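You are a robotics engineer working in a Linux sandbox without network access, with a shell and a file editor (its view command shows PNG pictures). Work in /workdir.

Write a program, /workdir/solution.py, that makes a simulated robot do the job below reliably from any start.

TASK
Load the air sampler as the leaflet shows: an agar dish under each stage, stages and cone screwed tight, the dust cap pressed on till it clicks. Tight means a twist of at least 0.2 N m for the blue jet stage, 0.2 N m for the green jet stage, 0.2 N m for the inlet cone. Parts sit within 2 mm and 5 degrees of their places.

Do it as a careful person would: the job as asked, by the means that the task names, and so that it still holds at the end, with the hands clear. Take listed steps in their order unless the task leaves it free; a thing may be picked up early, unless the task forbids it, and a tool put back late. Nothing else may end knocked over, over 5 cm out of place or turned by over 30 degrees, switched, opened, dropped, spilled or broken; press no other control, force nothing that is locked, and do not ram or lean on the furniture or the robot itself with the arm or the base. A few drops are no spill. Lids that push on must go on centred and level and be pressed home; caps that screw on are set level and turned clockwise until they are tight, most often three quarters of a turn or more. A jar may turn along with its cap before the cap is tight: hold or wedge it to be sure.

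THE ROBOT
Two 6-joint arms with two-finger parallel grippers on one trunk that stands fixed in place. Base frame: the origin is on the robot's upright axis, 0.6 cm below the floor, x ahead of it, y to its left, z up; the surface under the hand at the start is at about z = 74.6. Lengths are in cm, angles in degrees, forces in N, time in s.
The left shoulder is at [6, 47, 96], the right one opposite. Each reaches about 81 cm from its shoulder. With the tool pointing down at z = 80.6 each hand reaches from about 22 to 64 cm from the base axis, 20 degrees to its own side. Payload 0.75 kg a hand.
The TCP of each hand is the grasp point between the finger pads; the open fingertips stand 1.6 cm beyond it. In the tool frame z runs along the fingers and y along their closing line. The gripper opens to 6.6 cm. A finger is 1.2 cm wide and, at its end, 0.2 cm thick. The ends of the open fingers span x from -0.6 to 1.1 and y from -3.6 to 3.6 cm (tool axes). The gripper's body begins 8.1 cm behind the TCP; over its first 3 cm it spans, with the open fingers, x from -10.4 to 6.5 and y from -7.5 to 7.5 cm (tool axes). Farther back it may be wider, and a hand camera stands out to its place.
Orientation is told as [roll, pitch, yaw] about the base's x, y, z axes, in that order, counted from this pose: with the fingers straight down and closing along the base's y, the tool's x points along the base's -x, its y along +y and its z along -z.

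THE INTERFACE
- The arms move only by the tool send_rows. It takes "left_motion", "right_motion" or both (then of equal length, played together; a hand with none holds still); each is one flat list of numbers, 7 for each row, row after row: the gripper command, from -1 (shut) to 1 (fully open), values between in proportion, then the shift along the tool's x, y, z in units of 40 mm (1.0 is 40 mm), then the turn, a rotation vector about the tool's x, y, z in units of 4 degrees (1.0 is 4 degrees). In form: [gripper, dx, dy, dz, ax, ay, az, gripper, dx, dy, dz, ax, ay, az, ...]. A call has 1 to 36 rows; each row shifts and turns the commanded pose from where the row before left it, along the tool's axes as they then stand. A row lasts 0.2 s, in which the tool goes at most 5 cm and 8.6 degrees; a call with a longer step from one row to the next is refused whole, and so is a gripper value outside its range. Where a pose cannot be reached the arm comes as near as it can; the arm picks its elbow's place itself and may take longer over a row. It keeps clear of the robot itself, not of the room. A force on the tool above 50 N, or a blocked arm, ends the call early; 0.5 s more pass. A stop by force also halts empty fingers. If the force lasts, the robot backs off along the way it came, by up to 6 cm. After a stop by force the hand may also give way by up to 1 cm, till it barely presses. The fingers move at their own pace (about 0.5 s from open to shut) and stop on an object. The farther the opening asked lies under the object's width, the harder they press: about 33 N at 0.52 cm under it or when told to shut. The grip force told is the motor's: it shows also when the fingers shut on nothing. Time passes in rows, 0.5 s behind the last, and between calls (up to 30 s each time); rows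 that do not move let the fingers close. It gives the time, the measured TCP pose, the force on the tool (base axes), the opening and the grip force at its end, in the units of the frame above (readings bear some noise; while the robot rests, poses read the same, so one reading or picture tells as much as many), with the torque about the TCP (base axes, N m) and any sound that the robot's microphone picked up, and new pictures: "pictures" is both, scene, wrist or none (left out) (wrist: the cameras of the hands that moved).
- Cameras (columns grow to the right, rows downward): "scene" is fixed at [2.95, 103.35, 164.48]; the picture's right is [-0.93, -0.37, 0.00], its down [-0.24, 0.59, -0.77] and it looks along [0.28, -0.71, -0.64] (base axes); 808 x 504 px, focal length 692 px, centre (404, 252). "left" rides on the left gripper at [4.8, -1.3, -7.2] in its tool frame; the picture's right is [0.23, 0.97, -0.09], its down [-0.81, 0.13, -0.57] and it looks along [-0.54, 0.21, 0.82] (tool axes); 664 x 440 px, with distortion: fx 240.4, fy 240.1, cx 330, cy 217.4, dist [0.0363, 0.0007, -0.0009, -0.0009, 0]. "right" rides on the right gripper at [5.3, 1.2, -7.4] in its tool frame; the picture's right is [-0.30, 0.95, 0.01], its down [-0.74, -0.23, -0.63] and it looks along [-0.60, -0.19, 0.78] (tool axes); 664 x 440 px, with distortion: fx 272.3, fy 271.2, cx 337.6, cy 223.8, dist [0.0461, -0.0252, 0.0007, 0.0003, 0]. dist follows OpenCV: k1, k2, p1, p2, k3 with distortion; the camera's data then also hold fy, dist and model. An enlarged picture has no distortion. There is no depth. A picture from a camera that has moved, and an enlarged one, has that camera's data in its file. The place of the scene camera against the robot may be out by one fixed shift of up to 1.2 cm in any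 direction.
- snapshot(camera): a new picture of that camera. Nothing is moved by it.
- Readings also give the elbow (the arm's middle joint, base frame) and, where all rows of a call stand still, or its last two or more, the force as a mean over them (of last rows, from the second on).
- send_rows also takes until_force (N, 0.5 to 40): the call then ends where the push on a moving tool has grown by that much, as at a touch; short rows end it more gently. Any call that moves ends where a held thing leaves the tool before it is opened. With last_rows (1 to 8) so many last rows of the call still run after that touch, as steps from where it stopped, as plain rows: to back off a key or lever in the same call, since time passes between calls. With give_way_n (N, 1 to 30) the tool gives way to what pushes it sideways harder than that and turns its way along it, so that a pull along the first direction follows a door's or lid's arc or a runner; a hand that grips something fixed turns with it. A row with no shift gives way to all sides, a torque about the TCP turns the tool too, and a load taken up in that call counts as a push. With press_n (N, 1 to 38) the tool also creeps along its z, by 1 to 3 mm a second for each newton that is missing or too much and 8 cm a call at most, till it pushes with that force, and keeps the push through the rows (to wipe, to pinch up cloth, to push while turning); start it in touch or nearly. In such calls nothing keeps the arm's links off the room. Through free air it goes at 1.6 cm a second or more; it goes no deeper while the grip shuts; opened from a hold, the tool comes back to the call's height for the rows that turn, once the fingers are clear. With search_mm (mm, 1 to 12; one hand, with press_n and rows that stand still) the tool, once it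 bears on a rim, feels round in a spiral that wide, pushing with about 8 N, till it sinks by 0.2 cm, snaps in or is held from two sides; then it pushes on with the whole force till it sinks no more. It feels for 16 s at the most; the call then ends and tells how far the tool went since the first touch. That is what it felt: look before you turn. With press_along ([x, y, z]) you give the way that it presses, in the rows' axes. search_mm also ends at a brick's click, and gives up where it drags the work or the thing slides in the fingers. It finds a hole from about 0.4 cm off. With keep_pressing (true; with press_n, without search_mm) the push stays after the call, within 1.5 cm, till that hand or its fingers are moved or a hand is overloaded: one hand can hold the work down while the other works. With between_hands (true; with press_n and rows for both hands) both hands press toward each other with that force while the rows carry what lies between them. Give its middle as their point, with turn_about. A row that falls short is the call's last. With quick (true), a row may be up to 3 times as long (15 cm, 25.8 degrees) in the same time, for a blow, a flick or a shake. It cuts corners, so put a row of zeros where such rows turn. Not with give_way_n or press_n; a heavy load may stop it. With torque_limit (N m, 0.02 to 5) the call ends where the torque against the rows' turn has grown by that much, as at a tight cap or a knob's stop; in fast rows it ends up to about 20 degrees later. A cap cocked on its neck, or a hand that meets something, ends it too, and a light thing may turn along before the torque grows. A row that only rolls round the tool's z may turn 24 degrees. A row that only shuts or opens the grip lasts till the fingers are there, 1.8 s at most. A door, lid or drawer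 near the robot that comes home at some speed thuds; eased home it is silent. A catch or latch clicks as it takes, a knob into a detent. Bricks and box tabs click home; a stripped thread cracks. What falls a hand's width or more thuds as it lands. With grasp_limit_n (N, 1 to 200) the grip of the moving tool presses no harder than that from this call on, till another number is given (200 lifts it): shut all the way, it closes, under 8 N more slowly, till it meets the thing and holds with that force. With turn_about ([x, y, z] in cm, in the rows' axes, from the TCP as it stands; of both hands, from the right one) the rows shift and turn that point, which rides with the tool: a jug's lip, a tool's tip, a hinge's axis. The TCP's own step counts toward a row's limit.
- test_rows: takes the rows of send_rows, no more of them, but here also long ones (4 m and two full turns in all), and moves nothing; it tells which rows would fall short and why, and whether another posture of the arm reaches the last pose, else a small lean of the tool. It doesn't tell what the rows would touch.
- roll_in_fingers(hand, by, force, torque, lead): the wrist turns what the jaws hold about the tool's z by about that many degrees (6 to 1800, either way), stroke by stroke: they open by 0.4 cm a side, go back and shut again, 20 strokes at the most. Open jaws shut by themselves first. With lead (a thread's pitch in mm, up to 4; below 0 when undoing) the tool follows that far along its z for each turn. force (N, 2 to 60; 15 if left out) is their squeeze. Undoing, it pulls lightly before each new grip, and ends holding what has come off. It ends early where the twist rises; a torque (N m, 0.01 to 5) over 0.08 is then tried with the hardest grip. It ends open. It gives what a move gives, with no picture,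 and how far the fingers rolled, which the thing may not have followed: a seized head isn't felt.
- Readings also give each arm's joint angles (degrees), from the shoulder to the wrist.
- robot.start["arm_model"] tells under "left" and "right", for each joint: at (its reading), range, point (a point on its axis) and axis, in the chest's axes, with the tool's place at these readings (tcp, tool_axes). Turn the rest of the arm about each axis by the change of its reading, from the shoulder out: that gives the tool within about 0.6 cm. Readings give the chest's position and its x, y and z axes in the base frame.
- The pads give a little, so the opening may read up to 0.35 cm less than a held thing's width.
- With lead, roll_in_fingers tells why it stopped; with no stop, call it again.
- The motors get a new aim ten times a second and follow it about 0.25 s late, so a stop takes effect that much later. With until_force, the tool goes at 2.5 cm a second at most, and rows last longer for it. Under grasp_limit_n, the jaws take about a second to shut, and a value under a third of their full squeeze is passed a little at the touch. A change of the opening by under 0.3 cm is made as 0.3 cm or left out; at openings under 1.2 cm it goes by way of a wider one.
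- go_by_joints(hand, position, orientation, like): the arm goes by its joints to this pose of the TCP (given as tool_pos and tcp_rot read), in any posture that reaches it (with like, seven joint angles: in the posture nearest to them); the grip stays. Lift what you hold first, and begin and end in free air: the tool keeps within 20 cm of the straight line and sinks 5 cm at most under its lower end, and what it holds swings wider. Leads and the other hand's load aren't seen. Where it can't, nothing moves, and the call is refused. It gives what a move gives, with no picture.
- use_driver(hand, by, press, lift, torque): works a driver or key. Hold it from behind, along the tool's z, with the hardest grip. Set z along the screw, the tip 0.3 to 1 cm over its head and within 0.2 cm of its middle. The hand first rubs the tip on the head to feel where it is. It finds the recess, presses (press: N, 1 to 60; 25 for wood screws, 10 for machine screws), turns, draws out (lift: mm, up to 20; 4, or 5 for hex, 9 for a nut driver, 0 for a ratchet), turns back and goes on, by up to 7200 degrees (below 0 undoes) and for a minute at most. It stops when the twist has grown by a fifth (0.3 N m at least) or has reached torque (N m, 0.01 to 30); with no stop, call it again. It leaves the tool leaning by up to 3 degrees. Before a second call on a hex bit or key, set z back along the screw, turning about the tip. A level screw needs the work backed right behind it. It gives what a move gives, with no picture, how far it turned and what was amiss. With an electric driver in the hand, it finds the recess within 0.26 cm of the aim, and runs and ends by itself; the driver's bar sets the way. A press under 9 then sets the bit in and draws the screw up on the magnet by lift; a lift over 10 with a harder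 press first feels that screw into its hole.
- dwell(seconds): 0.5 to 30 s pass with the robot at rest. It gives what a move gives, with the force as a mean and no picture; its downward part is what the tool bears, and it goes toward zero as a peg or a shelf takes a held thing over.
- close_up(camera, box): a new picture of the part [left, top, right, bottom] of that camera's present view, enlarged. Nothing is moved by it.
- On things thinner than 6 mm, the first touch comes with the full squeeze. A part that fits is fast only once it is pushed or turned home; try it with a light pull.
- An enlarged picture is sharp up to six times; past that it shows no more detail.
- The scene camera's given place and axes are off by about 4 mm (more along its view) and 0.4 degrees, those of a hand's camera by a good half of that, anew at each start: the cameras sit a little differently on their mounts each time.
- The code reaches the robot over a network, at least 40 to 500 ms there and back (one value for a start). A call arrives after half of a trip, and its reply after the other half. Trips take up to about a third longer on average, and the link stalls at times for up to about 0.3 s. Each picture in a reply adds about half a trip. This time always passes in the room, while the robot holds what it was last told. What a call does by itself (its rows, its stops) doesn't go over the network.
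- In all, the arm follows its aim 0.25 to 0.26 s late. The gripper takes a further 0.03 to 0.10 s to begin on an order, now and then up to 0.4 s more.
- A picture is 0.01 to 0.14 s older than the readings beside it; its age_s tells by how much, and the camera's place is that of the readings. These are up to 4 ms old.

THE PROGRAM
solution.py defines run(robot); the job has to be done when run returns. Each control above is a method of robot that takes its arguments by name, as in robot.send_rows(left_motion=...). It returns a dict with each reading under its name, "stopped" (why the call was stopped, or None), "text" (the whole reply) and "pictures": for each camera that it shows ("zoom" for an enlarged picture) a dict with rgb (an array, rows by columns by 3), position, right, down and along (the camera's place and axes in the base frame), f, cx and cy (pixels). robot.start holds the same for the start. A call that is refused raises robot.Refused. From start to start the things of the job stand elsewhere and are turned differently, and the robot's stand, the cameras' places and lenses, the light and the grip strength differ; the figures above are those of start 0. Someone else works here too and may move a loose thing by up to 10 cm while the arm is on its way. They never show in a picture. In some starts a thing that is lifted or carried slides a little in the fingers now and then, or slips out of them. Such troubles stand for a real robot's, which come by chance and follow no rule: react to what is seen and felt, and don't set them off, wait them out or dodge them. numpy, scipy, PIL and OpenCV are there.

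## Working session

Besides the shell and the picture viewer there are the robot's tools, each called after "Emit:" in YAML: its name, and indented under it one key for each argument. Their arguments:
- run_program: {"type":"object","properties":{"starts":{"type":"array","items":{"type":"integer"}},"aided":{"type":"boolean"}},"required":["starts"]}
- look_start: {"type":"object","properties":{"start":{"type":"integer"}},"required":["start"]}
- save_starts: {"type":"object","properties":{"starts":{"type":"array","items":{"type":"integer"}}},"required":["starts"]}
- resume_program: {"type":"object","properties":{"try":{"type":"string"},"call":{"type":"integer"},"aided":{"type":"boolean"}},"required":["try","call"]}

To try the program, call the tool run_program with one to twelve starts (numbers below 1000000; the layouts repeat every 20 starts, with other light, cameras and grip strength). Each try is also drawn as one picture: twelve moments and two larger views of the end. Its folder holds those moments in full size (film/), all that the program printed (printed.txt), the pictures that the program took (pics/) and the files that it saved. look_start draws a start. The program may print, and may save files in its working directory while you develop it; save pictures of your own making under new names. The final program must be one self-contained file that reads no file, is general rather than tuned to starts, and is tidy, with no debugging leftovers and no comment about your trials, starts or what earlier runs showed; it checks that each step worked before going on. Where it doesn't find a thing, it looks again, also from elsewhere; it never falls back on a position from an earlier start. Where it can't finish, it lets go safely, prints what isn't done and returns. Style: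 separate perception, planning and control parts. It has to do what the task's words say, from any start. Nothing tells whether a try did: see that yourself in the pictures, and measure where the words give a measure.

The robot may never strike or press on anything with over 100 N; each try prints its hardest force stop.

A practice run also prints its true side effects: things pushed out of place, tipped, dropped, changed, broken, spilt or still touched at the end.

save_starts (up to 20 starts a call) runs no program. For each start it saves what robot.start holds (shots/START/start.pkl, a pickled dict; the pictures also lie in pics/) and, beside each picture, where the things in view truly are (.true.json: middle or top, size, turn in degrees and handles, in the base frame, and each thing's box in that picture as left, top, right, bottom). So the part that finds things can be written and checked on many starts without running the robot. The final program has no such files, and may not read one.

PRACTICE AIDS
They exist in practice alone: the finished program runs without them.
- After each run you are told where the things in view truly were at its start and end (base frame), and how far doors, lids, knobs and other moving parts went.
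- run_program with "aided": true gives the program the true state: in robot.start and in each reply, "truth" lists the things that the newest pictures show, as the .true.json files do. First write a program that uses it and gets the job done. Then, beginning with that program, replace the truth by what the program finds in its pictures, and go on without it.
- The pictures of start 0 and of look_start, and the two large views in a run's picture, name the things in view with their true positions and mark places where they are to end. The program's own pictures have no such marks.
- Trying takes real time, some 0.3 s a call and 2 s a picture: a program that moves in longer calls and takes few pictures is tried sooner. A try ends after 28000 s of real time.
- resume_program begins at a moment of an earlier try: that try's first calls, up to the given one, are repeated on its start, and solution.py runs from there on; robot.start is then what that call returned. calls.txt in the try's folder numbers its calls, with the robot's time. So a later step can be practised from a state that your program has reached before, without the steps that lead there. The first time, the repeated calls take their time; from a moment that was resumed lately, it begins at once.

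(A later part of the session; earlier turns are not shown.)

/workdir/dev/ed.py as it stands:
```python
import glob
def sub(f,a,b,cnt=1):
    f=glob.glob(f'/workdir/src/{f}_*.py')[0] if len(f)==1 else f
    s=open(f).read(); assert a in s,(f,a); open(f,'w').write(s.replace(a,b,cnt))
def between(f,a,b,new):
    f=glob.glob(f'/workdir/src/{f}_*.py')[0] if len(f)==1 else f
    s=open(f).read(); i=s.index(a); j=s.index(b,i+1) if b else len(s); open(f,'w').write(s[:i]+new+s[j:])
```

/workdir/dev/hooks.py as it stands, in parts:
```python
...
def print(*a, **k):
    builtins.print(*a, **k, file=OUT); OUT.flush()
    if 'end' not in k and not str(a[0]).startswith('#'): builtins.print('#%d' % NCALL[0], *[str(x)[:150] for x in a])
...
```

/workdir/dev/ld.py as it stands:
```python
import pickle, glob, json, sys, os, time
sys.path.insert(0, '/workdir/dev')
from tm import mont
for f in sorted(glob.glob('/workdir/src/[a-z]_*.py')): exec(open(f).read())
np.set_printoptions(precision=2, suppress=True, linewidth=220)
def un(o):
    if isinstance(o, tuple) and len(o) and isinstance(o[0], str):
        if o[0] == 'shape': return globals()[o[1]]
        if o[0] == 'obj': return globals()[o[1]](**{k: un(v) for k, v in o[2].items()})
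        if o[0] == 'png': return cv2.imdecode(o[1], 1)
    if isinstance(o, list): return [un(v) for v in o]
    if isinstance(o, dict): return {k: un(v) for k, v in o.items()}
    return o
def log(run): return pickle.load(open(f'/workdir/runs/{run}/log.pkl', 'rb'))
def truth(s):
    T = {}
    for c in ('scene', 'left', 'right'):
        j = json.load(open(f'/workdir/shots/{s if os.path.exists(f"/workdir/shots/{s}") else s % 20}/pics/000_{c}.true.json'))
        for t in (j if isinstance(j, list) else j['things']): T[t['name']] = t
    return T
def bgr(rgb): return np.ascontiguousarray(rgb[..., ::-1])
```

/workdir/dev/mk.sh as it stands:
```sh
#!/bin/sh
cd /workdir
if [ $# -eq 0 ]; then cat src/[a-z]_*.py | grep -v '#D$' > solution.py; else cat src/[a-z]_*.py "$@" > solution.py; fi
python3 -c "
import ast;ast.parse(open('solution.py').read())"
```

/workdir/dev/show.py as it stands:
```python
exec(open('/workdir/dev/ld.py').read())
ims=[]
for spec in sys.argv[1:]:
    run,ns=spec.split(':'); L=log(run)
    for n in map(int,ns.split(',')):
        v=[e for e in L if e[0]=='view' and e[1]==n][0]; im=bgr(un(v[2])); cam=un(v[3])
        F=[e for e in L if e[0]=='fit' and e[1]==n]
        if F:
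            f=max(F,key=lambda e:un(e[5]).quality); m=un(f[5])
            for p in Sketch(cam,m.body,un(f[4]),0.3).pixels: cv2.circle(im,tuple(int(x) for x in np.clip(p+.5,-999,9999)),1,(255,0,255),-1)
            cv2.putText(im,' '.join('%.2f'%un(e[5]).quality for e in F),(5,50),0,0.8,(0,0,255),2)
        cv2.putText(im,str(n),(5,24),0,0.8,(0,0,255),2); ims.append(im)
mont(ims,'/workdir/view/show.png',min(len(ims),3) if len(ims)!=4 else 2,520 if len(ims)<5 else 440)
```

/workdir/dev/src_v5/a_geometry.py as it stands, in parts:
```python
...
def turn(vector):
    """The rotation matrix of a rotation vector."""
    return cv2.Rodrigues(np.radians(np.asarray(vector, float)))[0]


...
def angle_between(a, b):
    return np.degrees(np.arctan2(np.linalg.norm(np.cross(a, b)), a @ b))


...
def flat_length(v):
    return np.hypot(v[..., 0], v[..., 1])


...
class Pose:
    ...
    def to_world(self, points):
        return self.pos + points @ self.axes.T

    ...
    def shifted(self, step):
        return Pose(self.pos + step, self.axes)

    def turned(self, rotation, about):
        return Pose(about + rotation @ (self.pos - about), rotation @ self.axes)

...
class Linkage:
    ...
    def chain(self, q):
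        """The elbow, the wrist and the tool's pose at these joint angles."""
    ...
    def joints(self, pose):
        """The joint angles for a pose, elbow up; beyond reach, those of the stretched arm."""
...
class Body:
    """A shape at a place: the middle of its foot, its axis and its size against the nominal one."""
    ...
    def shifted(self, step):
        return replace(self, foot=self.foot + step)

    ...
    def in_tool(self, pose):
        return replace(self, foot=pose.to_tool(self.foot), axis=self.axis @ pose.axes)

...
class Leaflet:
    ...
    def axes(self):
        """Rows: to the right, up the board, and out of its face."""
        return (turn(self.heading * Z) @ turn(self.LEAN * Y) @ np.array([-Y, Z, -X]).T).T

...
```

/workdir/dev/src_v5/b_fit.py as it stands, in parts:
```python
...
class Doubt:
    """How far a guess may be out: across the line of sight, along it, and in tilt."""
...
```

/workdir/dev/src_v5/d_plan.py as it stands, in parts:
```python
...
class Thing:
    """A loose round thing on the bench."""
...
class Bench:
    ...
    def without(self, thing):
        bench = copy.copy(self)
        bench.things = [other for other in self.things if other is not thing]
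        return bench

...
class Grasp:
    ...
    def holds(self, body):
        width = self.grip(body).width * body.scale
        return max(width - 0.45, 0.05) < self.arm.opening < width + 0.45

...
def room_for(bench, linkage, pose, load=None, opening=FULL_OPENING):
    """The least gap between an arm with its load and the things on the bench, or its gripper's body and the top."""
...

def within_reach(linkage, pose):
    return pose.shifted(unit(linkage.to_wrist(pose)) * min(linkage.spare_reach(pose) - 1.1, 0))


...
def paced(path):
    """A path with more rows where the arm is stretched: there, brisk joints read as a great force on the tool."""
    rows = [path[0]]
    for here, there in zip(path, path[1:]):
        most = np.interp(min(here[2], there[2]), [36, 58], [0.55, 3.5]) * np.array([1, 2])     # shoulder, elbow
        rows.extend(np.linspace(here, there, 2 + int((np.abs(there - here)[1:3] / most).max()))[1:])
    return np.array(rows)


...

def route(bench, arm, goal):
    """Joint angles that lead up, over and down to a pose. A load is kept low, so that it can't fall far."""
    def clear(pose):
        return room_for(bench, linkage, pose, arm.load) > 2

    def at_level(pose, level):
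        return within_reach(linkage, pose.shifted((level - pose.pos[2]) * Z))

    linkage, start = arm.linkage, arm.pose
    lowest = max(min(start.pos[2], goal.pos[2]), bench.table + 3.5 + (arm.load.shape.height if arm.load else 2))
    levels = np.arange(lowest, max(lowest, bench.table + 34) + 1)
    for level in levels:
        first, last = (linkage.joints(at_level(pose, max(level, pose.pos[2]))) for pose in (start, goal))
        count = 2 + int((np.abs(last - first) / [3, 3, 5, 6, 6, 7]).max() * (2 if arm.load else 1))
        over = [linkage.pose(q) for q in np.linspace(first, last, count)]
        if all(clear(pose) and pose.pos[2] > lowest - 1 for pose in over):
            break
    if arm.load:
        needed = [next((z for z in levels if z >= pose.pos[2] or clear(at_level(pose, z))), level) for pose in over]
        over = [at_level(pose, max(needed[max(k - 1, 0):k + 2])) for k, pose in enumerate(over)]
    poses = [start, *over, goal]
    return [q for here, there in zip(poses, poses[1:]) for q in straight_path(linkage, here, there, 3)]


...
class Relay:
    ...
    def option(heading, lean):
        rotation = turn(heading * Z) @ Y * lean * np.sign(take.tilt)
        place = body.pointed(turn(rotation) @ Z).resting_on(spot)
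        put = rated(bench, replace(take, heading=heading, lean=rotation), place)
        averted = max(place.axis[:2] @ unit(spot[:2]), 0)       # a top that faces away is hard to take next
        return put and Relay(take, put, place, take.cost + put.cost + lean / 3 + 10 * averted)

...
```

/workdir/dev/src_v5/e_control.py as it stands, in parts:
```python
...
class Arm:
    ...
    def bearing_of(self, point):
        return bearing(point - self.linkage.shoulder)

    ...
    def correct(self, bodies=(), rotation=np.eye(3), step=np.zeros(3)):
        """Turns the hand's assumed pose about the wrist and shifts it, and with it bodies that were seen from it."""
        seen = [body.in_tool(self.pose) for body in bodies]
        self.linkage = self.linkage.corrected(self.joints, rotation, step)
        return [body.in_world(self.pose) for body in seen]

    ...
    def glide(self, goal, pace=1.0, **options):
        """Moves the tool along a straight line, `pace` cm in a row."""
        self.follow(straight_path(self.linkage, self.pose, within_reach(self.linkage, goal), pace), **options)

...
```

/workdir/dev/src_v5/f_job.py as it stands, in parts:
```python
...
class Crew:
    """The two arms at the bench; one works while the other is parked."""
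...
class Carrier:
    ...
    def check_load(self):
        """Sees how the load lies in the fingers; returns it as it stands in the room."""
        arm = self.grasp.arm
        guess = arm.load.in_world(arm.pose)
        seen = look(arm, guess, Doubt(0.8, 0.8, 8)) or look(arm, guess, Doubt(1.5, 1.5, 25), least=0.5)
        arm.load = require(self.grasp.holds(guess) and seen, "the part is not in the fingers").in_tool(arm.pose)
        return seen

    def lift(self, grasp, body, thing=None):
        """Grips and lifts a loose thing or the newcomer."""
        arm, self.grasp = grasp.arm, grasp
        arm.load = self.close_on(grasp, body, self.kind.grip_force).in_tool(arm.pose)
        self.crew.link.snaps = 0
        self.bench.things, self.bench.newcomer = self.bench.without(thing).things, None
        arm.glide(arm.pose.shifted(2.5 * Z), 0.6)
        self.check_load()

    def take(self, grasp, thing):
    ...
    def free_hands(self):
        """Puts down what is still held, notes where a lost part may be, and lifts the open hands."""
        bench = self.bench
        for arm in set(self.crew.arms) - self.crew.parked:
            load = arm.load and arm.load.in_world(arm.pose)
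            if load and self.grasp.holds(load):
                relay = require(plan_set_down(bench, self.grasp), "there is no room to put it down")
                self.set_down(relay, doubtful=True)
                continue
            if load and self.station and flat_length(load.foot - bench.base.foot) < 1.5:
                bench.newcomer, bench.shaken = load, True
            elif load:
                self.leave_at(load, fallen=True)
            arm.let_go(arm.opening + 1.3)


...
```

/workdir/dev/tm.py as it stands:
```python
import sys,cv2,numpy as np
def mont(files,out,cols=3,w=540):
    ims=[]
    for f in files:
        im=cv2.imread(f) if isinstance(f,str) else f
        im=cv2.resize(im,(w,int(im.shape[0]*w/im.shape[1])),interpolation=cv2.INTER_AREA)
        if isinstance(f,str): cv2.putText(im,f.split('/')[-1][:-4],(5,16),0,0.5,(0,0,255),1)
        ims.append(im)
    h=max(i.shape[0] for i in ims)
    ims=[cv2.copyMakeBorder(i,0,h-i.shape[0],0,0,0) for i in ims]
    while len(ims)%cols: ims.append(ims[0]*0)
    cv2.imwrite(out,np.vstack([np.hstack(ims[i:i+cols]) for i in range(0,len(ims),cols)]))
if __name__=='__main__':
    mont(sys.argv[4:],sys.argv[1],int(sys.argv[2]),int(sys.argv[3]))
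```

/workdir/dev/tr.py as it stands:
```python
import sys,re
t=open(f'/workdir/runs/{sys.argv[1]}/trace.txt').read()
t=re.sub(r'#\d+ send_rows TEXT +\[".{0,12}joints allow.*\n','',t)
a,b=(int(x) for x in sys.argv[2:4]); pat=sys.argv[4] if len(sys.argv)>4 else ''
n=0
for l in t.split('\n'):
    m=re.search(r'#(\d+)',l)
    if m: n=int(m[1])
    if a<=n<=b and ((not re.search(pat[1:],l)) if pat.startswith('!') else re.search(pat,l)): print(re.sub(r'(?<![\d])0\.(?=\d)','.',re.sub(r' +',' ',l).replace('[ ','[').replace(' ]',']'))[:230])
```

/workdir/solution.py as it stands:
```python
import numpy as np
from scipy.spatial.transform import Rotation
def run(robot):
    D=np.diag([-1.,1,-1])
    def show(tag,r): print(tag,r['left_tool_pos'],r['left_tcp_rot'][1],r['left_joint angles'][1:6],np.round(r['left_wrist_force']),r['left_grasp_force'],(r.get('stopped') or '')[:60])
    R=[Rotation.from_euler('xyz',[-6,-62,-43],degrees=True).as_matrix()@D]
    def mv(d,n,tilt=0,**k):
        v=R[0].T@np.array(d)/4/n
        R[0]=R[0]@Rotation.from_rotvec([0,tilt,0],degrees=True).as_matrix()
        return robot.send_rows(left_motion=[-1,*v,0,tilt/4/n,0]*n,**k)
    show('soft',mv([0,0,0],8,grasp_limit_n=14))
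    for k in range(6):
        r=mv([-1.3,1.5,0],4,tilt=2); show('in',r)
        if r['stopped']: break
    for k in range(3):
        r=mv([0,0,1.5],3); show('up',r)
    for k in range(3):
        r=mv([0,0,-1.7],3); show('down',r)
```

```bash
cd /workdir && python3 - <<'E'
exec(open('/workdir/dev/ed.py').read())
sub('d','''def within_reach(linkage, pose):''','''def overreach(linkage, pose):
    """By how much an arm's weight is farther out than its shoulder is sure to lift with a load."""
    elbow, wrist, _ = linkage.chain(linkage.joints(pose))
    return max(flat_length((elbow + wrist + pose.pos) / 3 - linkage.shoulder) - 49, 0)


def within_reach(linkage, pose):''')
sub('d','''"""A path with more rows where the arm is stretched: there, brisk joints read as a great force on the tool."""''','''"""A path with more rows where the arm is stretched, and its shoulder has little strength to spare."""''')
sub('d','''def route(bench, arm, goal):''','''def drawn_in(bench, arm):
    """The pose to which a stretched arm draws its load before it lifts it; the hand sinks, to keep the wrist bent."""
    linkage, start = arm.linkage, arm.pose
    options = [(overreach(linkage, start), start)]
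    for swing in range(-60, 61, 15):
        way = turn((arm.bearing_of(start.pos) + swing) * Z)
        pose, room = start, room_for(bench, linkage, start, arm.load, arm.opening)
        while overreach(linkage, pose):
            pose = pose.turned(turn(start.axes[:, 1]), pose.to_world(PINCH)).shifted(-way @ X)
            before, room = room, room_for(bench, linkage, pose, arm.load, arm.opening)
            if room < min(before, 1) or linkage.joints(pose)[4] < 12 or flat_length(pose.pos - start.pos) > 15:
                break
            options.append((overreach(linkage, pose) + abs(swing) / 100 + 0.3 / max(room, 0.3), pose))
    return min(options, key=lambda option: option[0])[1]


def route(bench, arm, goal):''')
sub('d','''    linkage, start = arm.linkage, arm.pose
    lowest =''','''    linkage, start = arm.linkage, drawn_in(bench, arm) if arm.load else arm.pose
    lowest =''')
sub('d','''    poses = [start, *over, goal]
''','''    poses = [arm.pose, start, *over, goal]
''')
E
sh dev/mk.sh dev/hooks.py; cat > dev/t_draw.py <<'E'
exec(open('/workdir/dev/ld.py').read())
class R: start=pickle.load(open('/workdir/shots/13/start.pkl','rb'))
for run,n,sh in (('031_start314',158,CONE),('029_start307',87,CONE),('031_start309',75,CONE),('031_start319',107,STAGE),('029_start306',481,CONE),('029_start302',141,STAGE),('029_start305',176,DISH),('029_start308',557,CONE)):
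    L=log(run); c=Crew(R); b=c.bench; e=[e for e in L if e[0]=='bench'][0]
    b.things=[Thing(*t) for t in un(e[1])]; b.sampler=un(e[2]); b.leaflet=un(e[3]); b.table,b.scale=e[4:6]; b.stack=[b.sampler.socket]
    C=[e for e in L if e[0]=='call' and e[1]==n][0]; c.link.readings.update(C[4]); a=c.arms['left_motion' not in C[3]]
    p=a.pose.to_world(PINCH); t=min(b.things,key=lambda t:flat_length(t.body.foot-p)); b=b.without(t)
    a.correct(step=(t.body.foot-p)*[1,1,0]); p=a.pose.to_world(PINCH)
    a.load=Body(sh,p-(sh.height-.6)*Z,Z,b.scale).in_tool(a.pose)
    t0=time.time(); d=drawn_in(b,a)
    print(run,'over %.1f -> %.1f'%(overreach(a.linkage,a.pose),overreach(a.linkage,d)),(d.to_world(PINCH)-p).round(1),'tilt %.0f -> %.0f'%(angle_between(a.pose.axes[:,2],-Z),angle_between(d.axes[:,2],-Z)),'room %.1f -> %.1f'%(room_for(b,a.linkage,a.pose,a.load,a.opening),room_for(b,a.linkage,d,a.load,a.opening)),a.linkage.joints(d).round(),round(time.time()-t0,2))
E
python3 dev/t_draw.py
```

```text
031_start314 over 5.2 -> 0.0 [-4.7  6.4 -0. ] tilt 59 -> 51 room 1.1 -> 3.4 [ 33.  52.  72.  67.  15. -73.] 0.08
029_start307 over 3.9 -> 3.9 [0. 0. 0.] tilt 35 -> 35 room 0.3 -> 0.3 [38. 64. 38.  2. 43. -0.] 0.02
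031_start309 over 3.9 -> 1.0 [  2.  -14.9   0. ] tilt 53 -> 38 room 2.0 -> 6.3 [ 18.  58.  52.  39.  51. -74.] 0.06
031_start319 over 4.5 -> 0.0 [-5.4 -4.5  0. ] tilt 40 -> 33 room 2.8 -> 1.1 [41. 51. 65. -6. 31. -1.] 0.12
029_start306 over 2.7 -> 0.0 [-2.2  4.5  0. ] tilt 34 -> 29 room 4.1 -> 1.6 [47. 50. 62.  3. 39. -4.] 0.07
029_start302 over 3.5 -> 0.0 [-5.7 -1.9 -0. ] tilt 37 -> 31 room 3.1 -> 5.5 [ 16.  51.  65.  13.  35. -23.] 0.12
029_start305 over 2.4 -> 0.4 [ 1.7 14.9 -0. ] tilt 19 -> 5 room 1.7 -> 3.5 [ 22.  63.  38.   5.  76. -14.] 0.05
029_start308 over 1.5 -> 0.0 [-2.5  1.7 -0. ] tilt 29 -> 26 room 3.5 -> 2.6 [ 30.  52.  60.  18.  47. -45.] 0.05
```

```bash
cd /workdir && python3 - <<'E'
exec(open('/workdir/dev/ed.py').read())
sub('d','''    linkage, start = arm.linkage, drawn_in(bench, arm) if arm.load else arm.pose
''','''    linkage, start = arm.linkage, arm.pose
''')
sub('d','''    poses = [arm.pose, start, *over, goal]
''','''    poses = [start, *over, goal]
''')
between('d','def drawn_in(','def route(','''def drawn_in(bench, arm):
    """The pose, at the hand's level, to which an overreaching arm can draw its load."""
    linkage, start = arm.linkage, arm.pose
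    nod = turn(start.axes[:, 1] * (linkage.joints(start)[4] < 30))      # keeps the wrist from coming straight
    options = [(overreach(linkage, start), start)]
    for swing in range(-60, 61, 15):
        inward = turn((arm.bearing_of(start.pos) + swing) * Z) @ -X
        pose, room = start, room_for(bench, linkage, start, arm.load, arm.opening)
        for length in range(1, 13):
            pose = pose.turned(nod, pose.to_world(PINCH)).shifted(inward)
            before, room = room, room_for(bench, linkage, pose, arm.load, arm.opening)
            if room < min(before, 1) or linkage.joints(pose)[4] < 12:
                break
            options.append((overreach(linkage, pose) + length / 8 + 0.3 / max(room, 0.3), pose))
    return min(options, key=lambda option: option[0])[1]


''')
sub('f','''        arm.glide(arm.pose.shifted(2.5 * Z), 0.6)
        self.check_load()
''','''        raised = arm.pose.shifted(2.5 * Z)
        arm.glide(raised, 0.6, free=False)
        if arm.pose.pos[2] < raised.pos[2] - 1.2:
            print('DRAW IN')  #D
            arm.glide(drawn_in(self.bench, arm).shifted(1.2 * Z), 0.5, free=False)
        self.check_load()
''')
sub('f','''            if load and self.grasp.holds(load):
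''','''            if load and self.grasp.holds(load):
                arm.glide(drawn_in(bench, arm), 0.5, free=False)
''')
E
grep -n "def between" -A6 dev/ed.py; sh dev/mk.sh dev/hooks.py; python3 dev/t_draw.py; grep -n "^def route" src/d_plan.py
```

```text
5:def between(f,a,b,new):
6-    f=glob.glob(f'/workdir/src/{f}_*.py')[0] if len(f)==1 else f
7-    s=open(f).read(); i=s.index(a); j=s.index(b,i+1) if b else len(s); open(f,'w').write(s[:i]+new+s[j:])
031_start314 over 5.2 -> 0.0 [-4.7  6.4 -0. ] tilt 59 -> 51 room 1.1 -> 3.4 [ 33.  52.  72.  67.  15. -73.] 0.08
029_start307 over 3.9 -> 3.9 [0. 0. 0.] tilt 35 -> 35 room 0.3 -> 0.3 [38. 64. 38.  2. 43. -0.] 0.02
031_start309 over 3.9 -> 0.6 [  1.6 -11.9   0. ] tilt 53 -> 53 room 2.0 -> 3.2 [ 17.  58.  60.  65.  45. -97.] 0.05
031_start319 over 4.5 -> 0.0 [-3.4 -4.9  0. ] tilt 40 -> 40 room 2.8 -> 1.6 [39. 51. 69. -3. 20. -5.] 0.11
029_start306 over 2.7 -> 0.0 [-0.8  3.9  0. ] tilt 34 -> 34 room 4.1 -> 2.9 [46. 50. 64.  4. 33. -6.] 0.07
029_start302 over 3.5 -> 0.0 [-3.3 -3.7  0. ] tilt 37 -> 37 room 3.1 -> 6.5 [ 13.  52.  65.  22.  29. -33.] 0.12
029_start305 over 2.4 -> 0.1 [0.7 6.  0. ] tilt 19 -> 19 room 1.7 -> 1.0 [30. 56. 54.  7. 52. -8.] 0.04
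029_start308 over 1.5 -> 0.0 [-1.3  1.5  0. ] tilt 29 -> 29 room 3.5 -> 3.2 [ 29.  53.  59.  21.  45. -48.] 0.08
238:def route(bench, arm, goal):
```

```bash
cd /workdir && python3 dev/tr.py 031_start309 100 175 | cut -c1-150 | head -70
```

```text
#102 look DISH .80 [-.04 -.01 .01] [-.1 -.1] 
#108 look DISH .82 [.06 .06 0.] [-.5 -.2] 
#110 look DISH .74 [.01 .01 -.01] [-.1 0.] 
#111 look Shape .86 [-.02 .05 .01] [.2 .1] 
#111 direct [-.02 .05 .01]
#116 above foot-ref [-.02 .01 .29] tilt [.06 -.15] F [-12. -10. 1.] T [.15 -.08 -.05] w 5.09 8.5
#118 look DISH .70 [-.02 -.01 .01] [.1 .1] 
#118 lower foot-ref [-.04 .05 -.14] tilt [.26 -.18] F [-0. -1. 4.] T [.02 .08 -.03] w 5.09 8.4
#120 look DISH .70 [-0. -.01 .05] [-0. .7] 
#120 lower foot-ref [.04 .02 -.29] tilt [.03 .28] F [5. 4. 6.] T [-.04 .34 -.05] w 5.09 8.6
#125 look DISH .58 [-.61 -.43 -.23] [-.6 2.9] REJECTED
#128 look DISH .67 [-.51 -.32 .22] [-9.3 -6.5] REJECTED
red agar dish: it is not on its seat
#137 HUNT [47.73 -6.39 83.62] 5 [46.76 -5.57 83.4] [-.09 -.02 1.]
#137 RELAY red agar dish right 18 65.49 [36.11 -4.14 73.4] .00 3.25
#140 look DISH .52 [2.05 -.65 -2.25] [2.4 2.6] REJECTED
red agar dish: the part has moved
#149 HUNT [47.56 -6.37 83.45] 6 [47.9 -5.54 82.16] [.05 -.03 1.]
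#149 RELAY red agar dish right -24 154.78 [40.49 -24.68 73.4] .00 9.16
#153 look DISH .69 [1.16 -.83 -.13] [6.6 -5.7] REJECTED
red agar dish: the part has moved
#162 HUNT [47.58 -6.41 83.68] 4 [47.89 -5.55 82.11] [.04 -.04 1.]
#162 RELAY red agar dish right -24 154.79 [40.49 -24.68 73.4] .00 9.71
#166 look DISH .80 [1.31 -.84 .2] [6. -2.4] 
#170 look DISH .84 [-.47 .27 -.61] [-3. -.8] 
```

```bash
cd /workdir && python3 dev/show.py 031_start309:120,125,128,137,140,153; python3 dev/calls.py 031_start309 116 127 | cut -c1-130; cat src/b_fit.py | sed -n 1,175p
```

```text
116 t248 r 4  [48.55 -6.23 84.01] [ -1. -23.  48.] 5.09 8.5 [-12. -10.   1.] [ 0.15 -0.08 -0.05]  
117 t250 r 5  [48.55 -6.18 83.56] [ -1. -23.  47.] 5.09 8.4 [-0. -1.  4.] [ 0.02  0.08 -0.03]  
118 close_up
119 t252 r 5  [48.62 -6.2  83.36] [ -1. -23.  47.] 5.09 8.6 [5. 4. 6.] [-0.04  0.34 -0.05]  
120 close_up
121 t254 r 4 {'grasp_limit_n': 200} [48.61 -6.21 83.35] [ -1. -23.  47.] 6.48 0.1 [6. 5. 1.] [-0.25  0.15  0.01]  
122 t256 r 7  [48.54 -6.24 85.06] [ -1. -23.  47.] 6.48 0.1 [ 1.  0. -7.] [ 0.13 -0.23  0.  ]  
123 go_by_joints
124 t258 r 6  [48.48 -6.34 85.49] [ -1. -23.  48.] 6.48 0.0 [5. 5. 2.] [-0.24  0.21 -0.01]  
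125 close_up
126 go_by_joints
127 t262 r 6  [48.53 -6.34 87.23] [ -1. -23.  48.] 6.48 0.1 [-3. -2. -1.] [-0.14  0.06  0.02]  
# ======================================================================================
# Perception: cameras, edge fitting, and finding the things on the bench
# ======================================================================================

@dataclass(frozen=True)
class Camera:
    eye: np.ndarray
    axes: np.ndarray        # rows: right, down, along
    focal: np.ndarray
    centre: np.ndarray
    size: np.ndarray        # columns, rows

    @staticmethod
    def of(picture):
        u, _, vt = np.linalg.svd(np.array([picture["right"], picture["down"], picture["along"]], float))
        return Camera(np.array(picture["position"], float), u @ vt,
                      np.array([picture["f"], picture.get("fy", picture["f"])], float),
                      np.array([picture["cx"], picture["cy"]]) - 0.5, np.array(picture["rgb"].shape[1::-1]))

    def in_tool(self, pose):
        return replace(self, eye=pose.to_tool(self.eye), axes=self.axes @ pose.axes)

    def in_world(self, pose):
        return replace(self, eye=pose.to_world(self.eye), axes=self.axes @ pose.axes.T)

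    def depth(self, points):
        return (points - self.eye) @ self.axes[2]

    def pixels_per_cm(self, point):
        return self.focal[0] / self.depth(point)

    def project(self, points):
        d = (points - self.eye) @ self.axes.T
        return d[..., :2] / np.maximum(d[..., 2:], 0.01) * self.focal + self.centre

    def project_edges(self, points, tangents):
        """The pixels of edge points and the edges' normals there."""
        pixels = self.project(points)
        along = unit(self.project(points + 0.01 * tangents) - pixels + 1e-12)
        return pixels, np.stack([-along[..., 1], along[..., 0]], -1)

    def shows(self, points, border=0):
        pixels = self.project(points)
        return ((pixels >= border) & (pixels <= self.size - 1 - border)).all(-1)

    def on_level(self, pixel, height):
        """Where a pixel's line of sight meets a level plane."""
        ray = np.r_[(pixel - self.centre) / self.focal, 1] @ self.axes
        return self.eye + ray * (height - self.eye[2]) / min(ray[2], -1e-3)

    def box_round(self, point, radius):
        """The box of the picture that holds a ball, or None if its middle is out of view."""
        if self.depth(point) < 2 or not self.shows(point):
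            return None
        right, down, _ = frame(unit(point - self.eye), self.axes[0])
        t = np.linspace(0, 2 * np.pi, 16)[:, None]
        rim = self.project(point + radius * (np.cos(t) * right + np.sin(t) * down))
        low, high = np.maximum(rim.min(0), 0), np.minimum(rim.max(0), self.size)
        extent = self.size * np.clip(((high - low) / self.size).max(), 1 / 7, 1)
        corner = np.clip((low + high - extent) / 2, 0, self.size - extent)
        return [int(round(v)) for v in (*corner, *(corner + extent))]


class View:
    """An undistorted picture with its camera, and its edges sorted by direction."""
    DIRECTIONS = 12

    def __init__(self, rgb, camera):
        self.rgb, self.camera = rgb, camera
        self.smooth = cv2.GaussianBlur(16 * np.sqrt(rgb.astype(np.float32) + 12), (0, 0), 1.0)
        gx, gy = cv2.Sobel(self.smooth, -1, 1, 0), cv2.Sobel(self.smooth, -1, 0, 1)
        xx, yy, xy = (gx * gx).sum(2), (gy * gy).sum(2), (gx * gy).sum(2)
        angle = 0.5 * np.arctan2(2 * xy, xx - yy)
        strength = np.sqrt(0.5 * (xx + yy + np.hypot(xx - yy, 2 * xy)))
        self.grain = max(np.percentile(np.r_[0, strength[rgb.min(2) < 250]], 35), 1.5)
        dx, dy = ((8 * strength * f(angle)).astype(np.int16) for f in (np.cos, np.sin))
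        edge = cv2.Canny(dx, dy, 8 * 3 * self.grain, 8 * 6 * self.grain, L2gradient=True) > 0
        n = self.DIRECTIONS
        slot = angle / np.pi * n
        blank = [~(edge & (np.abs((slot - k + n / 2) % n - n / 2) < 1.2)) for k in range(n)]
        self.gaps = np.minimum([cv2.distanceTransform(b.astype(np.uint8), cv2.DIST_L2, 3) for b in blank], 999)
        self.gaps[:, [0, -1], :] = self.gaps[:, :, [0, -1]] = 30

    def gap_to_edge(self, pixels, normals):
        """How many pixels lie between each pixel and the nearest edge with that normal."""
        slot = np.round(np.arctan2(normals[..., 1], normals[..., 0]) / np.pi * self.DIRECTIONS).astype(int)
        at = np.clip(pixels + 0.5, 0, self.camera.size - 1).astype(int)
        return self.gaps[slot % self.DIRECTIONS, at[..., 1], at[..., 0]]

    def step_to_edge(self, pixels, normals, reach):
        """The signed step along each normal to the likeliest edge, and a weight from 0 to 1."""
        t = np.arange(-reach - 1, reach + 1.01, 0.5)
        at = (pixels[:, None] + normals[:, None] * t[:, None]).astype(np.float32)
        strip = cv2.remap(self.smooth, at[..., 0], at[..., 1], cv2.INTER_CUBIC, borderMode=cv2.BORDER_REPLICATE)
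        slope = 8 * np.linalg.norm(strip[:, 2:] - strip[:, :-2], axis=2) / self.grain
        t, before, peak, after = t[2:-2], slope[:, :-2], slope[:, 1:-1], slope[:, 2:]
        merit = ((peak >= before) & (peak > after) & (peak > 2)) * np.sqrt(np.minimum(peak, 12))
        best = (merit * np.exp(-2 * (t / reach) ** 2)).argmax(1)
        pick = np.arange(len(best)), best
        fine = 0.25 * (after - before)[pick] / np.maximum((2 * peak - before - after)[pick], 1e-6)
        return t[best] + np.clip(fine, -.25, .25), (merit[pick] > 0) * np.minimum(peak[pick] / 6, 1)


@dataclass(frozen=True)
class Doubt:
    """How far a guess may be out: across the line of sight, along it, and in tilt."""
    across: float
    along: float
    tilt: float

    @property
    def spread(self):
        return np.array([self.across, self.across, self.along, self.tilt, self.tilt])


@dataclass(frozen=True)
class Match:
    body: Body
    quality: float      # the share of the outline in sight that lies on edges of the picture


class Sketch:
    """A body's visible outline in a picture, and how it moves with three shifts and two tilts."""
    SIGHT_STEPS = np.r_[np.geomspace(0.04, 1.0, 20), np.arange(1.15, 9, 0.15)]

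    def __init__(self, camera, body, blockers, spacing):
        points, tangents = body.outline(camera.eye, spacing)
        sight = points[:, None] + unit(camera.eye - points)[:, None] * self.SIGHT_STEPS[:, None]
        facing = ~body.contains(sight).any(1)
        seen = facing & camera.shows(points, 3)
        for blocker in blockers:
            seen &= ~blocker.contains(np.linspace(points, camera.eye, 90)[1:]).any(0)
        self.share_seen = seen.sum() / max(facing.sum(), 1)
        keep = seen if seen.sum() >= 10 else np.ones_like(seen)
        points, tangents = points[keep], tangents[keep]
        self.body, self.pivot = body, points.mean(0)
        look = unit(self.pivot - camera.eye)
        self.shifts, self.hinges = frame(look, body.axis), frame(body.axis, look)[:2]
        self.pixels, self.normals = camera.project_edges(points, tangents)
        moves = list(self.shifts) + [np.radians(1) * np.cross(h, points - self.pivot) for h in self.hinges]
        self.slopes = np.array([(camera.project(points + 0.01 * m) - self.pixels) / 0.01 for m in moves])

    def moved(self, step):
        rotation = turn(step[3:] @ self.hinges)
        foot = self.pivot + rotation @ (self.body.foot - self.pivot) + step[:3] @ self.shifts
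        return replace(self.body, foot=foot, axis=rotation @ self.body.axis)

    def step_to(self, other):
        return np.r_[self.shifts @ (other.middle - self.body.middle),
                     np.degrees(self.hinges @ np.cross(self.body.axis, other.axis))]

    def score(self, view, steps, tolerance):
        gaps = view.gap_to_edge(self.pixels + np.tensordot(steps, self.slopes, 1), self.normals)
        return (1 / (1 + (gaps / max(tolerance * view.camera.pixels_per_cm(self.pivot), 1)) ** 2)).mean(1)


def rough_places(view, guess, doubt, blockers, count):
    """The best few distinct shifts of the guess, from a search over a grid."""
    sketch = Sketch(view.camera, guess, blockers, 0.45)
    pitch = max(0.12, doubt.across / 22)
    side = np.arange(-round(doubt.across / pitch), round(doubt.across / pitch) + 1) * pitch
    layers = int(round(doubt.along / (0.04 * view.camera.depth(guess.middle))))
    depths = np.arange(-layers, layers + 1) * doubt.along / (layers + 0.5)
    steps = grid(side, side, depths, [0], [0])
    scores = sketch.score(view, steps, 0.13)
    places = []
    while len(places) < count and scores.max() > 0:
        best = steps[scores.argmax()]
        places.append(Match(sketch.moved(best), scores.max()))
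        scores[flat_length(steps - best) < 0.3] = 0
    return places


def close_in(view, body, guess, doubt, blockers):
    """Narrows a rough place down by a random search that shrinks round its best samples."""
```

View /workdir/view/show.png

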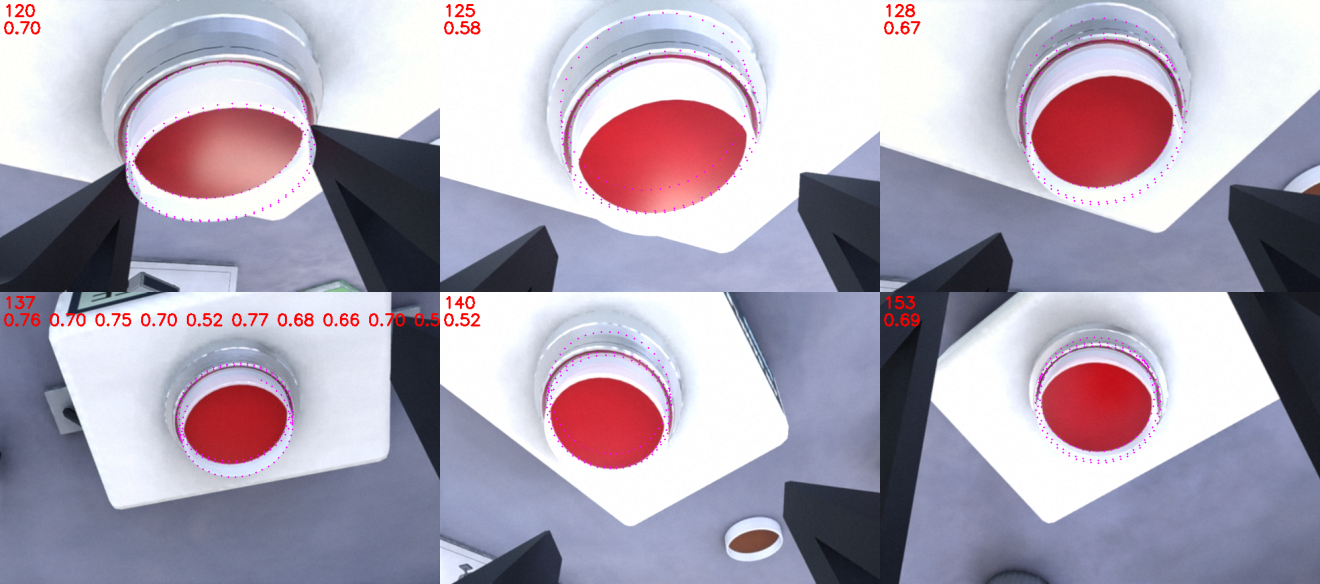

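```bash
cd /workdir && sed -n 175,240p src/b_fit.py; sed -n '/^class Shape/,/^class Fingers/p' src/a_geometry.py; cat dev/ld.py; ls dev
```

```text
    """Narrows a rough place down by a random search that shrinks round its best samples."""
    random = np.random.default_rng(0)
    depth = view.camera.depth(body.middle)
    spread = np.diag(np.minimum(doubt.spread * 0.6, [.15, .15, .025 * depth, 90, 90]) ** 2)
    for tolerances in ((.12, .1), (.08, .06, .05, .04)):
        sketch, best = Sketch(view.camera, body, blockers, 0.3), np.zeros(5)
        for tolerance in tolerances:
            steps = np.vstack([best, random.multivariate_normal(best, spread, 500)])
            stray = np.maximum(np.abs(steps - sketch.step_to(guess)) / doubt.spread - 1, 0)
            elite = steps[np.argsort(0.1 * (stray ** 2).sum(1) - sketch.score(view, steps, tolerance))[:20]]
            best = elite[0]
            spread = (elite - best).T @ (elite - best) / 24 + np.diag([.01, .01, .02, .1, .1]) ** 2
        body = sketch.moved(best)
    return body


def polish(view, body, guess, doubt, blockers):
    """Lays the outline on the nearest edges by robust least squares."""
    density = view.camera.pixels_per_cm(body.middle)
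    prior = np.diag((4 / doubt.spread) ** 2)
    for tolerances in ((.06, .05), (.04, .03, .03)):
        sketch, step = Sketch(view.camera, body, blockers, 0.12), np.zeros(5)
        slopes = (sketch.slopes * sketch.normals).sum(-1).T
        for tolerance in tolerances:
            pixels = sketch.pixels + np.tensordot(step, sketch.slopes, 1)
            miss, trust = view.step_to_edge(pixels, sketch.normals, max(2.5, round(2 * tolerance * density)))
            miss = miss + slopes @ step
            for _ in range(4):
                weight = trust / (1 + ((miss - slopes @ step) / max(tolerance * density, .7)) ** 2) ** 2
                step = np.linalg.solve(slopes.T @ (slopes * weight[:, None]) + prior,
                                       slopes.T @ (weight * miss) + prior @ sketch.step_to(guess))
        body = sketch.moved(step)
    gaps = view.gap_to_edge(sketch.pixels + np.tensordot(step, sketch.slopes, 1), sketch.normals)
    return Match(body, np.mean(gaps < max(0.045 * density, 1.5)) * min(1.0, sketch.share_seen / 0.35))


def fit_body(view, guess, doubt, blockers=()):
    """The place near a guess where the body's outline lies best on the picture's edges."""
    best = Match(guess, 0.0)
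    for rough in rough_places(view, guess, doubt, blockers, 4):
        match = polish(view, close_in(view, rough.body, guess, doubt, blockers), guess, doubt, blockers)
        best = max(best, match, key=lambda m: m.quality)
        if best.quality > 0.9:
            break
    return best


def fit_fingers(view, fingers):
    """The shift that lays the fingers' outline on the picture's edges, and the share that fits."""
    points, tangents = fingers.outline()
    _, normals = view.camera.project_edges(points, tangents)
    shift = np.zeros(3)
    for reach, tolerance in ((0.8, 4.0), (0.12, 1.5)):
        side = np.linspace(-reach, reach, 17)
        shifts = shift + grid(side, side, side)
        gaps = view.gap_to_edge(view.camera.project(points + shifts[:, None]), normals)
        shift = shifts[(1 / (1 + (gaps / tolerance) ** 2)).mean(1).argmax()]
    pixels = view.camera.project(points + shift)
    miss, trust = view.step_to_edge(pixels, normals, 5)
    fit = least_squares(lambda s: trust * (((view.camera.project(points + s) - pixels) * normals).sum(1) - miss),
                        shift, loss="soft_l1")
    return fit.x, np.mean(view.gap_to_edge(view.camera.project(points + fit.x), normals) < 3)


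class Shape:
    """A round part of nominal size, by radii and by heights over its foot."""
    radius: float
    height: float
    top_grip: Grip
    foot_grip: Grip
    sink: float         # how far its foot ends below the top of what it sits on
    rings: tuple        # sharp circular edges: (radius, height)
    walls: tuple        # outer walls: (lower radius, upper radius, lower height, upper height)
    solids: tuple       # what blocks the sight: (inner radius, then as for a wall)


DRUM_WALL = Grip(0.35, 0.7, 2.9)


def necked(top):
    """A drum that ends in the threaded neck with the recess for a dish."""
    ledge, floor = top - 0.8, top - 0.3
    return Shape(3.15, top, Grip(5.6, 0.42), DRUM_WALL, 0.8,
                 rings=((2.705, top + .01), (2.8, top - .05), (2.572, top - .13), (2.57, floor),
                        (2.81, floor - .01), (2.8, ledge), (3.115, ledge), (3.152, ledge - .05), (3.14, 0),
                        (2.87, 0)),
                 walls=((3.148, 3.148, 0, ledge), (2.8, 2.8, ledge, top)),
                 solids=((0, 3.12, 3.12, 0, ledge), (0, 2.78, 2.78, 0, floor),
                         (2.58, 2.78, 2.78, 0, top - .14), (2.67, 2.77, 2.77, 0, top)))


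SOCKET = necked(1.6)
STAGE = necked(3.5)
DISH = Shape(2.5, 1.3, Grip(5, 0.52), Grip(5, 0.52), 0.3,
             rings=((2.482, 1.26), (2.377, 1.267), (2.37, .4), (2.511, 0)),
             walls=((2.505, 2.505, 0, 1.27),),
             solids=((0, 2.5, 2.5, 0, .4), (2.38, 2.5, 2.5, 0, 1.27)))
CONE = Shape(3.15, 5.4, Grip(2.4, 0.7), DRUM_WALL, 0.8,
             rings=((1.161, 5.387), (1.205, 5.344), (.891, 5.384), (1.2, 4.21), (1.502, 4.184),
                    (3.156, 2.572), (3.151, 0), (2.87, 0)),
             walls=((3.16, 3.16, 0, 2.57), (3.156, 1.487, 2.57, 4.19), (1.2, 1.2, 4.2, 5.35)),
             solids=((0, 3.15, 3.15, 0, 2.6), (0, 3.2, 1.48, 2.5, 4.19), (0, 1.18, 1.18, 0, 5.37)))
CAP = Shape(1.5, 1.6, Grip(3, 0.75), Grip(3, 0.75), 1.2,
            rings=((1.401, 1.588), (1.504, 1.487), (1.482, 0), (1.22, 0)),
            walls=((1.497, 1.497, 0, 1.49),),
            solids=((0, 1.49, 1.49, 0, 1.49), (0, 1.4, 1.4, 0, 1.59)))


@dataclass(frozen=True)
class Body:
    """A shape at a place: the middle of its foot, its axis and its size against the nominal one."""
    shape: Shape
    foot: np.ndarray
    axis: np.ndarray
    scale: float

    def at(self, height):
        """The point on the axis at a nominal height."""
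        return self.foot + self.axis * height * self.scale

    @property
    def middle(self):
        return self.at(self.shape.height / 2)

    @property
    def top(self):
        return self.at(self.shape.height)

    @property
    def lean(self):
        return angle_between(self.axis, Z)

    def levels(self):
        """The heights of its lowest and its highest point."""
        heights = [self.at(z)[2] + side * r * self.scale * flat_length(self.axis)
                   for r, z in self.shape.rings for side in (1, -1)]
        return min(heights), max(heights)

    @property
    def radius(self):
        return self.shape.radius * self.scale

    def shifted(self, step):
        return replace(self, foot=self.foot + step)

    def pointed(self, axis):
        """This body turned about its middle."""
        return replace(self, axis=axis, foot=self.middle - axis * self.shape.height * self.scale / 2)

    def resting_on(self, spot):
        return self.shifted(spot - [*self.middle[:2], self.levels[0]])

    def seat_for(self, shape):
        """Another shape as it sits when it is home on this one."""
        return replace(self, shape=shape, foot=self.at(self.shape.height - shape.sink))

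    def joined_with(self, bodies):
        """This body with the edges of all these bodies, which stand on its axis."""
        rises = [(body.shape, (body.foot - self.foot) @ self.axis / self.scale) for body in bodies]
        return replace(self, shape=replace(
            self.shape,
            rings=[(r, z + rise) for shape, rise in rises for r, z in shape.rings],
            walls=[(*r, z0 + rise, z1 + rise) for shape, rise in rises for *r, z0, z1 in shape.walls],
            solids=[(*r, z0 + rise, z1 + rise) for shape, rise in rises for *r, z0, z1 in shape.solids]))

    def in_tool(self, pose):
        return replace(self, foot=pose.to_tool(self.foot), axis=self.axis @ pose.axes)

    def in_world(self, pose):
        return replace(self, foot=pose.to_world(self.foot), axis=pose.axes @ self.axis)

    def distance(self, points):
        """How far points are from the upright column under the body's highest point."""
        return box_distance(np.c_[flat_length(points - self.middle) - self.radius, points[:, 2] - self.levels[1]])

    def contains(self, points, skin=0.03):
        d = (points - self.foot) / self.scale
        z = d @ self.axis
        r = np.sqrt(np.maximum((d * d).sum(-1) - z * z, 0))
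        hit = np.zeros(z.shape, bool)
        for inner, r0, r1, z0, z1 in self.shape.solids:
            outer = r0 + (r1 - r0) * (z - z0) / (z1 - z0)
            hit |= (z > z0 + skin) & (z < z1 - skin) & (r < outer - skin) & (r >= inner + skin * (inner > 0))
        return hit

    def outline(self, eye, spacing):
        """Points and tangents of the sharp edges, and of the walls' contours as seen from the eye."""
        axes = frame(self.axis, eye - self.foot)
        out, _, up = axes @ (eye - self.foot) / self.scale
        points, tangents = [], []
        for r, z in self.shape.rings:
            t = np.linspace(-np.pi, np.pi, int(2 * np.pi * r / spacing), endpoint=False)
            points.append(np.c_[r * np.cos(t), r * np.sin(t), np.full_like(t, z)])
            tangents.append(np.c_[-np.sin(t), np.cos(t), np.zeros_like(t)])
        for (r0, r1, z0, z1), side in itertools.product(self.shape.walls, (1, -1)):
            cos = (r0 + (r1 - r0) * (up - z0) / (z1 - z0)) / out
            if abs(cos) < 1:
                spoke = np.array([cos, side * np.sqrt(1 - cos * cos), 0])
                low, high = r0 * spoke + z0 * Z, r1 * spoke + z1 * Z
                count = max(2, int(1.5 * np.linalg.norm(high - low) / spacing))
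                points.append(low + (np.arange(count)[:, None] + .5) / count * (high - low))
                tangents.append(np.tile(unit(high - low), (count, 1)))
        return self.foot + self.scale * np.vstack(points) @ axes, np.vstack(tangents) @ axes


@dataclass(frozen=True)
class Fingers:
import pickle, glob, json, sys, os, time
sys.path.insert(0, '/workdir/dev')
from tm import mont
for f in sorted(glob.glob('/workdir/src/[a-z]_*.py')): exec(open(f).read())
np.set_printoptions(precision=2, suppress=True, linewidth=220)
def un(o):
    if isinstance(o, tuple) and len(o) and isinstance(o[0], str):
        if o[0] == 'shape': return globals()[o[1]]
        if o[0] == 'obj': return globals()[o[1]](**{k: un(v) for k, v in o[2].items()})
        if o[0] == 'png': return cv2.imdecode(o[1], 1)
    if isinstance(o, list): return [un(v) for v in o]
    if isinstance(o, dict): return {k: un(v) for k, v in o.items()}
    return o
def log(run): return pickle.load(open(f'/workdir/runs/{run}/log.pkl', 'rb'))
def truth(s):
    T = {}
    for c in ('scene', 'left', 'right'):
        j = json.load(open(f'/workdir/shots/{s if os.path.exists(f"/workdir/shots/{s}") else s % 20}/pics/000_{c}.true.json'))
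        for t in (j if isinstance(j, list) else j['things']): T[t['name']] = t
    return T
def bgr(rgb): return np.ascontiguousarray(rgb[..., ::-1])
aims.py
an1.py
an2.py
base0.py
calls.py
catch.py
crop.py
drop.py
ed.py
exp1.py
exp2.py
exp3.py
exp4.py
exp5.py
exp6.py
ext.py
fing.py
hooks.py
idq.py
inject.py
lagfit.py
ld.py
lint.py
mk.sh
pl.py
prof.py
prof2.py
prof3.py
q_023_start106.pkl
q_023_start110.pkl
q_023_start111.pkl
q_024_start200.pkl
q_024_start205.pkl
q_024_start213.pkl
q_024_start214.pkl
q_024_start217.pkl
q_024_start219.pkl
qa.py
qs.py
sc.sh
show.py
space.py
src_v1
src_v2
src_v3
src_v4
src_v5
stands.py
stiff.py
t_bench.py
t_cap.py
t_cap2.py
t_circ.py
t_col.py
t_dir.py
t_dir2.py
t_draw.py
t_fall.py
t_fit.py
t_k.py
t_leaf.py
t_leaf0.py
t_plan.py
t_route.py
t_side.py
t_stray.py
tints.pkl
tints.py
tints2.py
tm.py
tr.py
views.py
vis0.py
weak.pkl
weak.py
```

```bash
cd /workdir && python3 - <<'E'
exec(open('/workdir/dev/ld.py').read())
for d in sorted(glob.glob('runs/029_*')+glob.glob('runs/031_*')):
    L=log(d[5:]); out=[]
    for e in L:
        if e[0]=='view': v=e
        if e[0]=='fit' and e[2][2]['shape']==('shape','DISH') and un(e[3])==Doubt(.6,.8,5):
            rgb=un(v[2]); m=cv2.blur(rgb,(5,5)).min(2)
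            out.append('%d q%.2f w%d/%.2f'%(e[1],un(e[5]).quality,np.percentile(m,95),(m>243).mean()))
    print(d[5:],*out[:3],sep=' | ')
L=log('031_start309'); v=[e for e in L if e[0]=='view' and e[1]==125][0]; rgb=un(v[2]); print(rgb[300:345:4,430],rgb[200,100:110:2])
E
```

```text
029_start300 | 140 q0.92 w203/0.00 | 314 q0.91 w217/0.00 | 476 q0.94 w229/0.00
029_start301 | 111 q0.86 w170/0.00 | 320 q0.82 w232/0.02 | 558 q0.90 w206/0.00
029_start302 | 99 q0.90 w200/0.00 | 309 q0.89 w196/0.00 | 526 q0.94 w172/0.00
029_start303 | 86 q0.83 w233/0.00 | 281 q0.84 w234/0.01 | 316 q0.92 w249/0.07
029_start304 | 185 q0.91 w234/0.01 | 386 q0.94 w202/0.00 | 418 q0.95 w226/0.00
029_start305 | 204 q0.85 w204/0.00 | 227 q0.78 w191/0.00 | 413 q0.89 w207/0.00
029_start306 | 164 q0.90 w222/0.00 | 318 q0.88 w219/0.00 | 452 q0.88 w220/0.00
029_start307
029_start308 | 119 q0.86 w255/0.22 | 315 q0.89 w255/0.16 | 534 q0.88 w194/0.00
029_start309 | 139 q0.62 w251/0.30 | 352 q0.82 w253/0.12 | 543 q0.84 w254/0.10
029_start310 | 79 q0.82 w201/0.00 | 286 q0.85 w197/0.00 | 468 q0.94 w198/0.00
029_start311 | 211 q0.92 w162/0.00 | 414 q0.82 w214/0.00 | 605 q0.90 w186/0.00
031_start305 | 129 q0.84 w188/0.00 | 315 q0.87 w170/0.00 | 495 q0.90 w188/0.00
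031_start307 | 151 q0.92 w159/0.00 | 315 q0.90 w166/0.00 | 495 q0.93 w160/0.00
031_start309 | 125 q0.58 w255/0.41 | 226 q0.64 w254/0.34 | 441 q0.87 w251/0.09
031_start312 | 104 q0.84 w179/0.00 | 308 q0.91 w184/0.00 | 458 q0.93 w174/0.00
031_start313 | 122 q0.86 w244/0.05 | 304 q0.82 w239/0.00 | 506 q0.90 w247/0.09
031_start314
031_start315 | 107 q0.85 w188/0.00 | 294 q0.88 w206/0.00 | 473 q0.92 w203/0.00
031_start316 | 89 q0.93 w186/0.00 | 269 q0.89 w177/0.00 | 474 q0.93 w170/0.00
031_start317 | 89 q0.94 w155/0.00 | 262 q0.89 w196/0.00 | 444 q0.94 w152/0.00
031_start318 | 154 q0.87 w237/0.01 | 376 q0.91 w218/0.00 | 579 q0.95 w220/0.00
031_start319 | 88 q0.86 w231/0.01 | 256 q0.83 w204/0.00 | 450 q0.95 w234/0.02
031_start327 | 134 q0.93 w227/0.00 | 310 q0.91 w211/0.00 | 492 q0.91 w204/0.00
[[255 255 255]
 [255 255 255]
 [253 254 254]
 [252 252 253]
 [253 253 254]
 [255 255 255]
 [255 254 255]
 [250 252 252]
 [255 254 255]
 [254 255 255]
 [255 253 255]
 [255 255 255]] [[255 255 255]
 [255 255 255]
 [253 253 253]
 [253 254 255]
 [253 254 254]]
```

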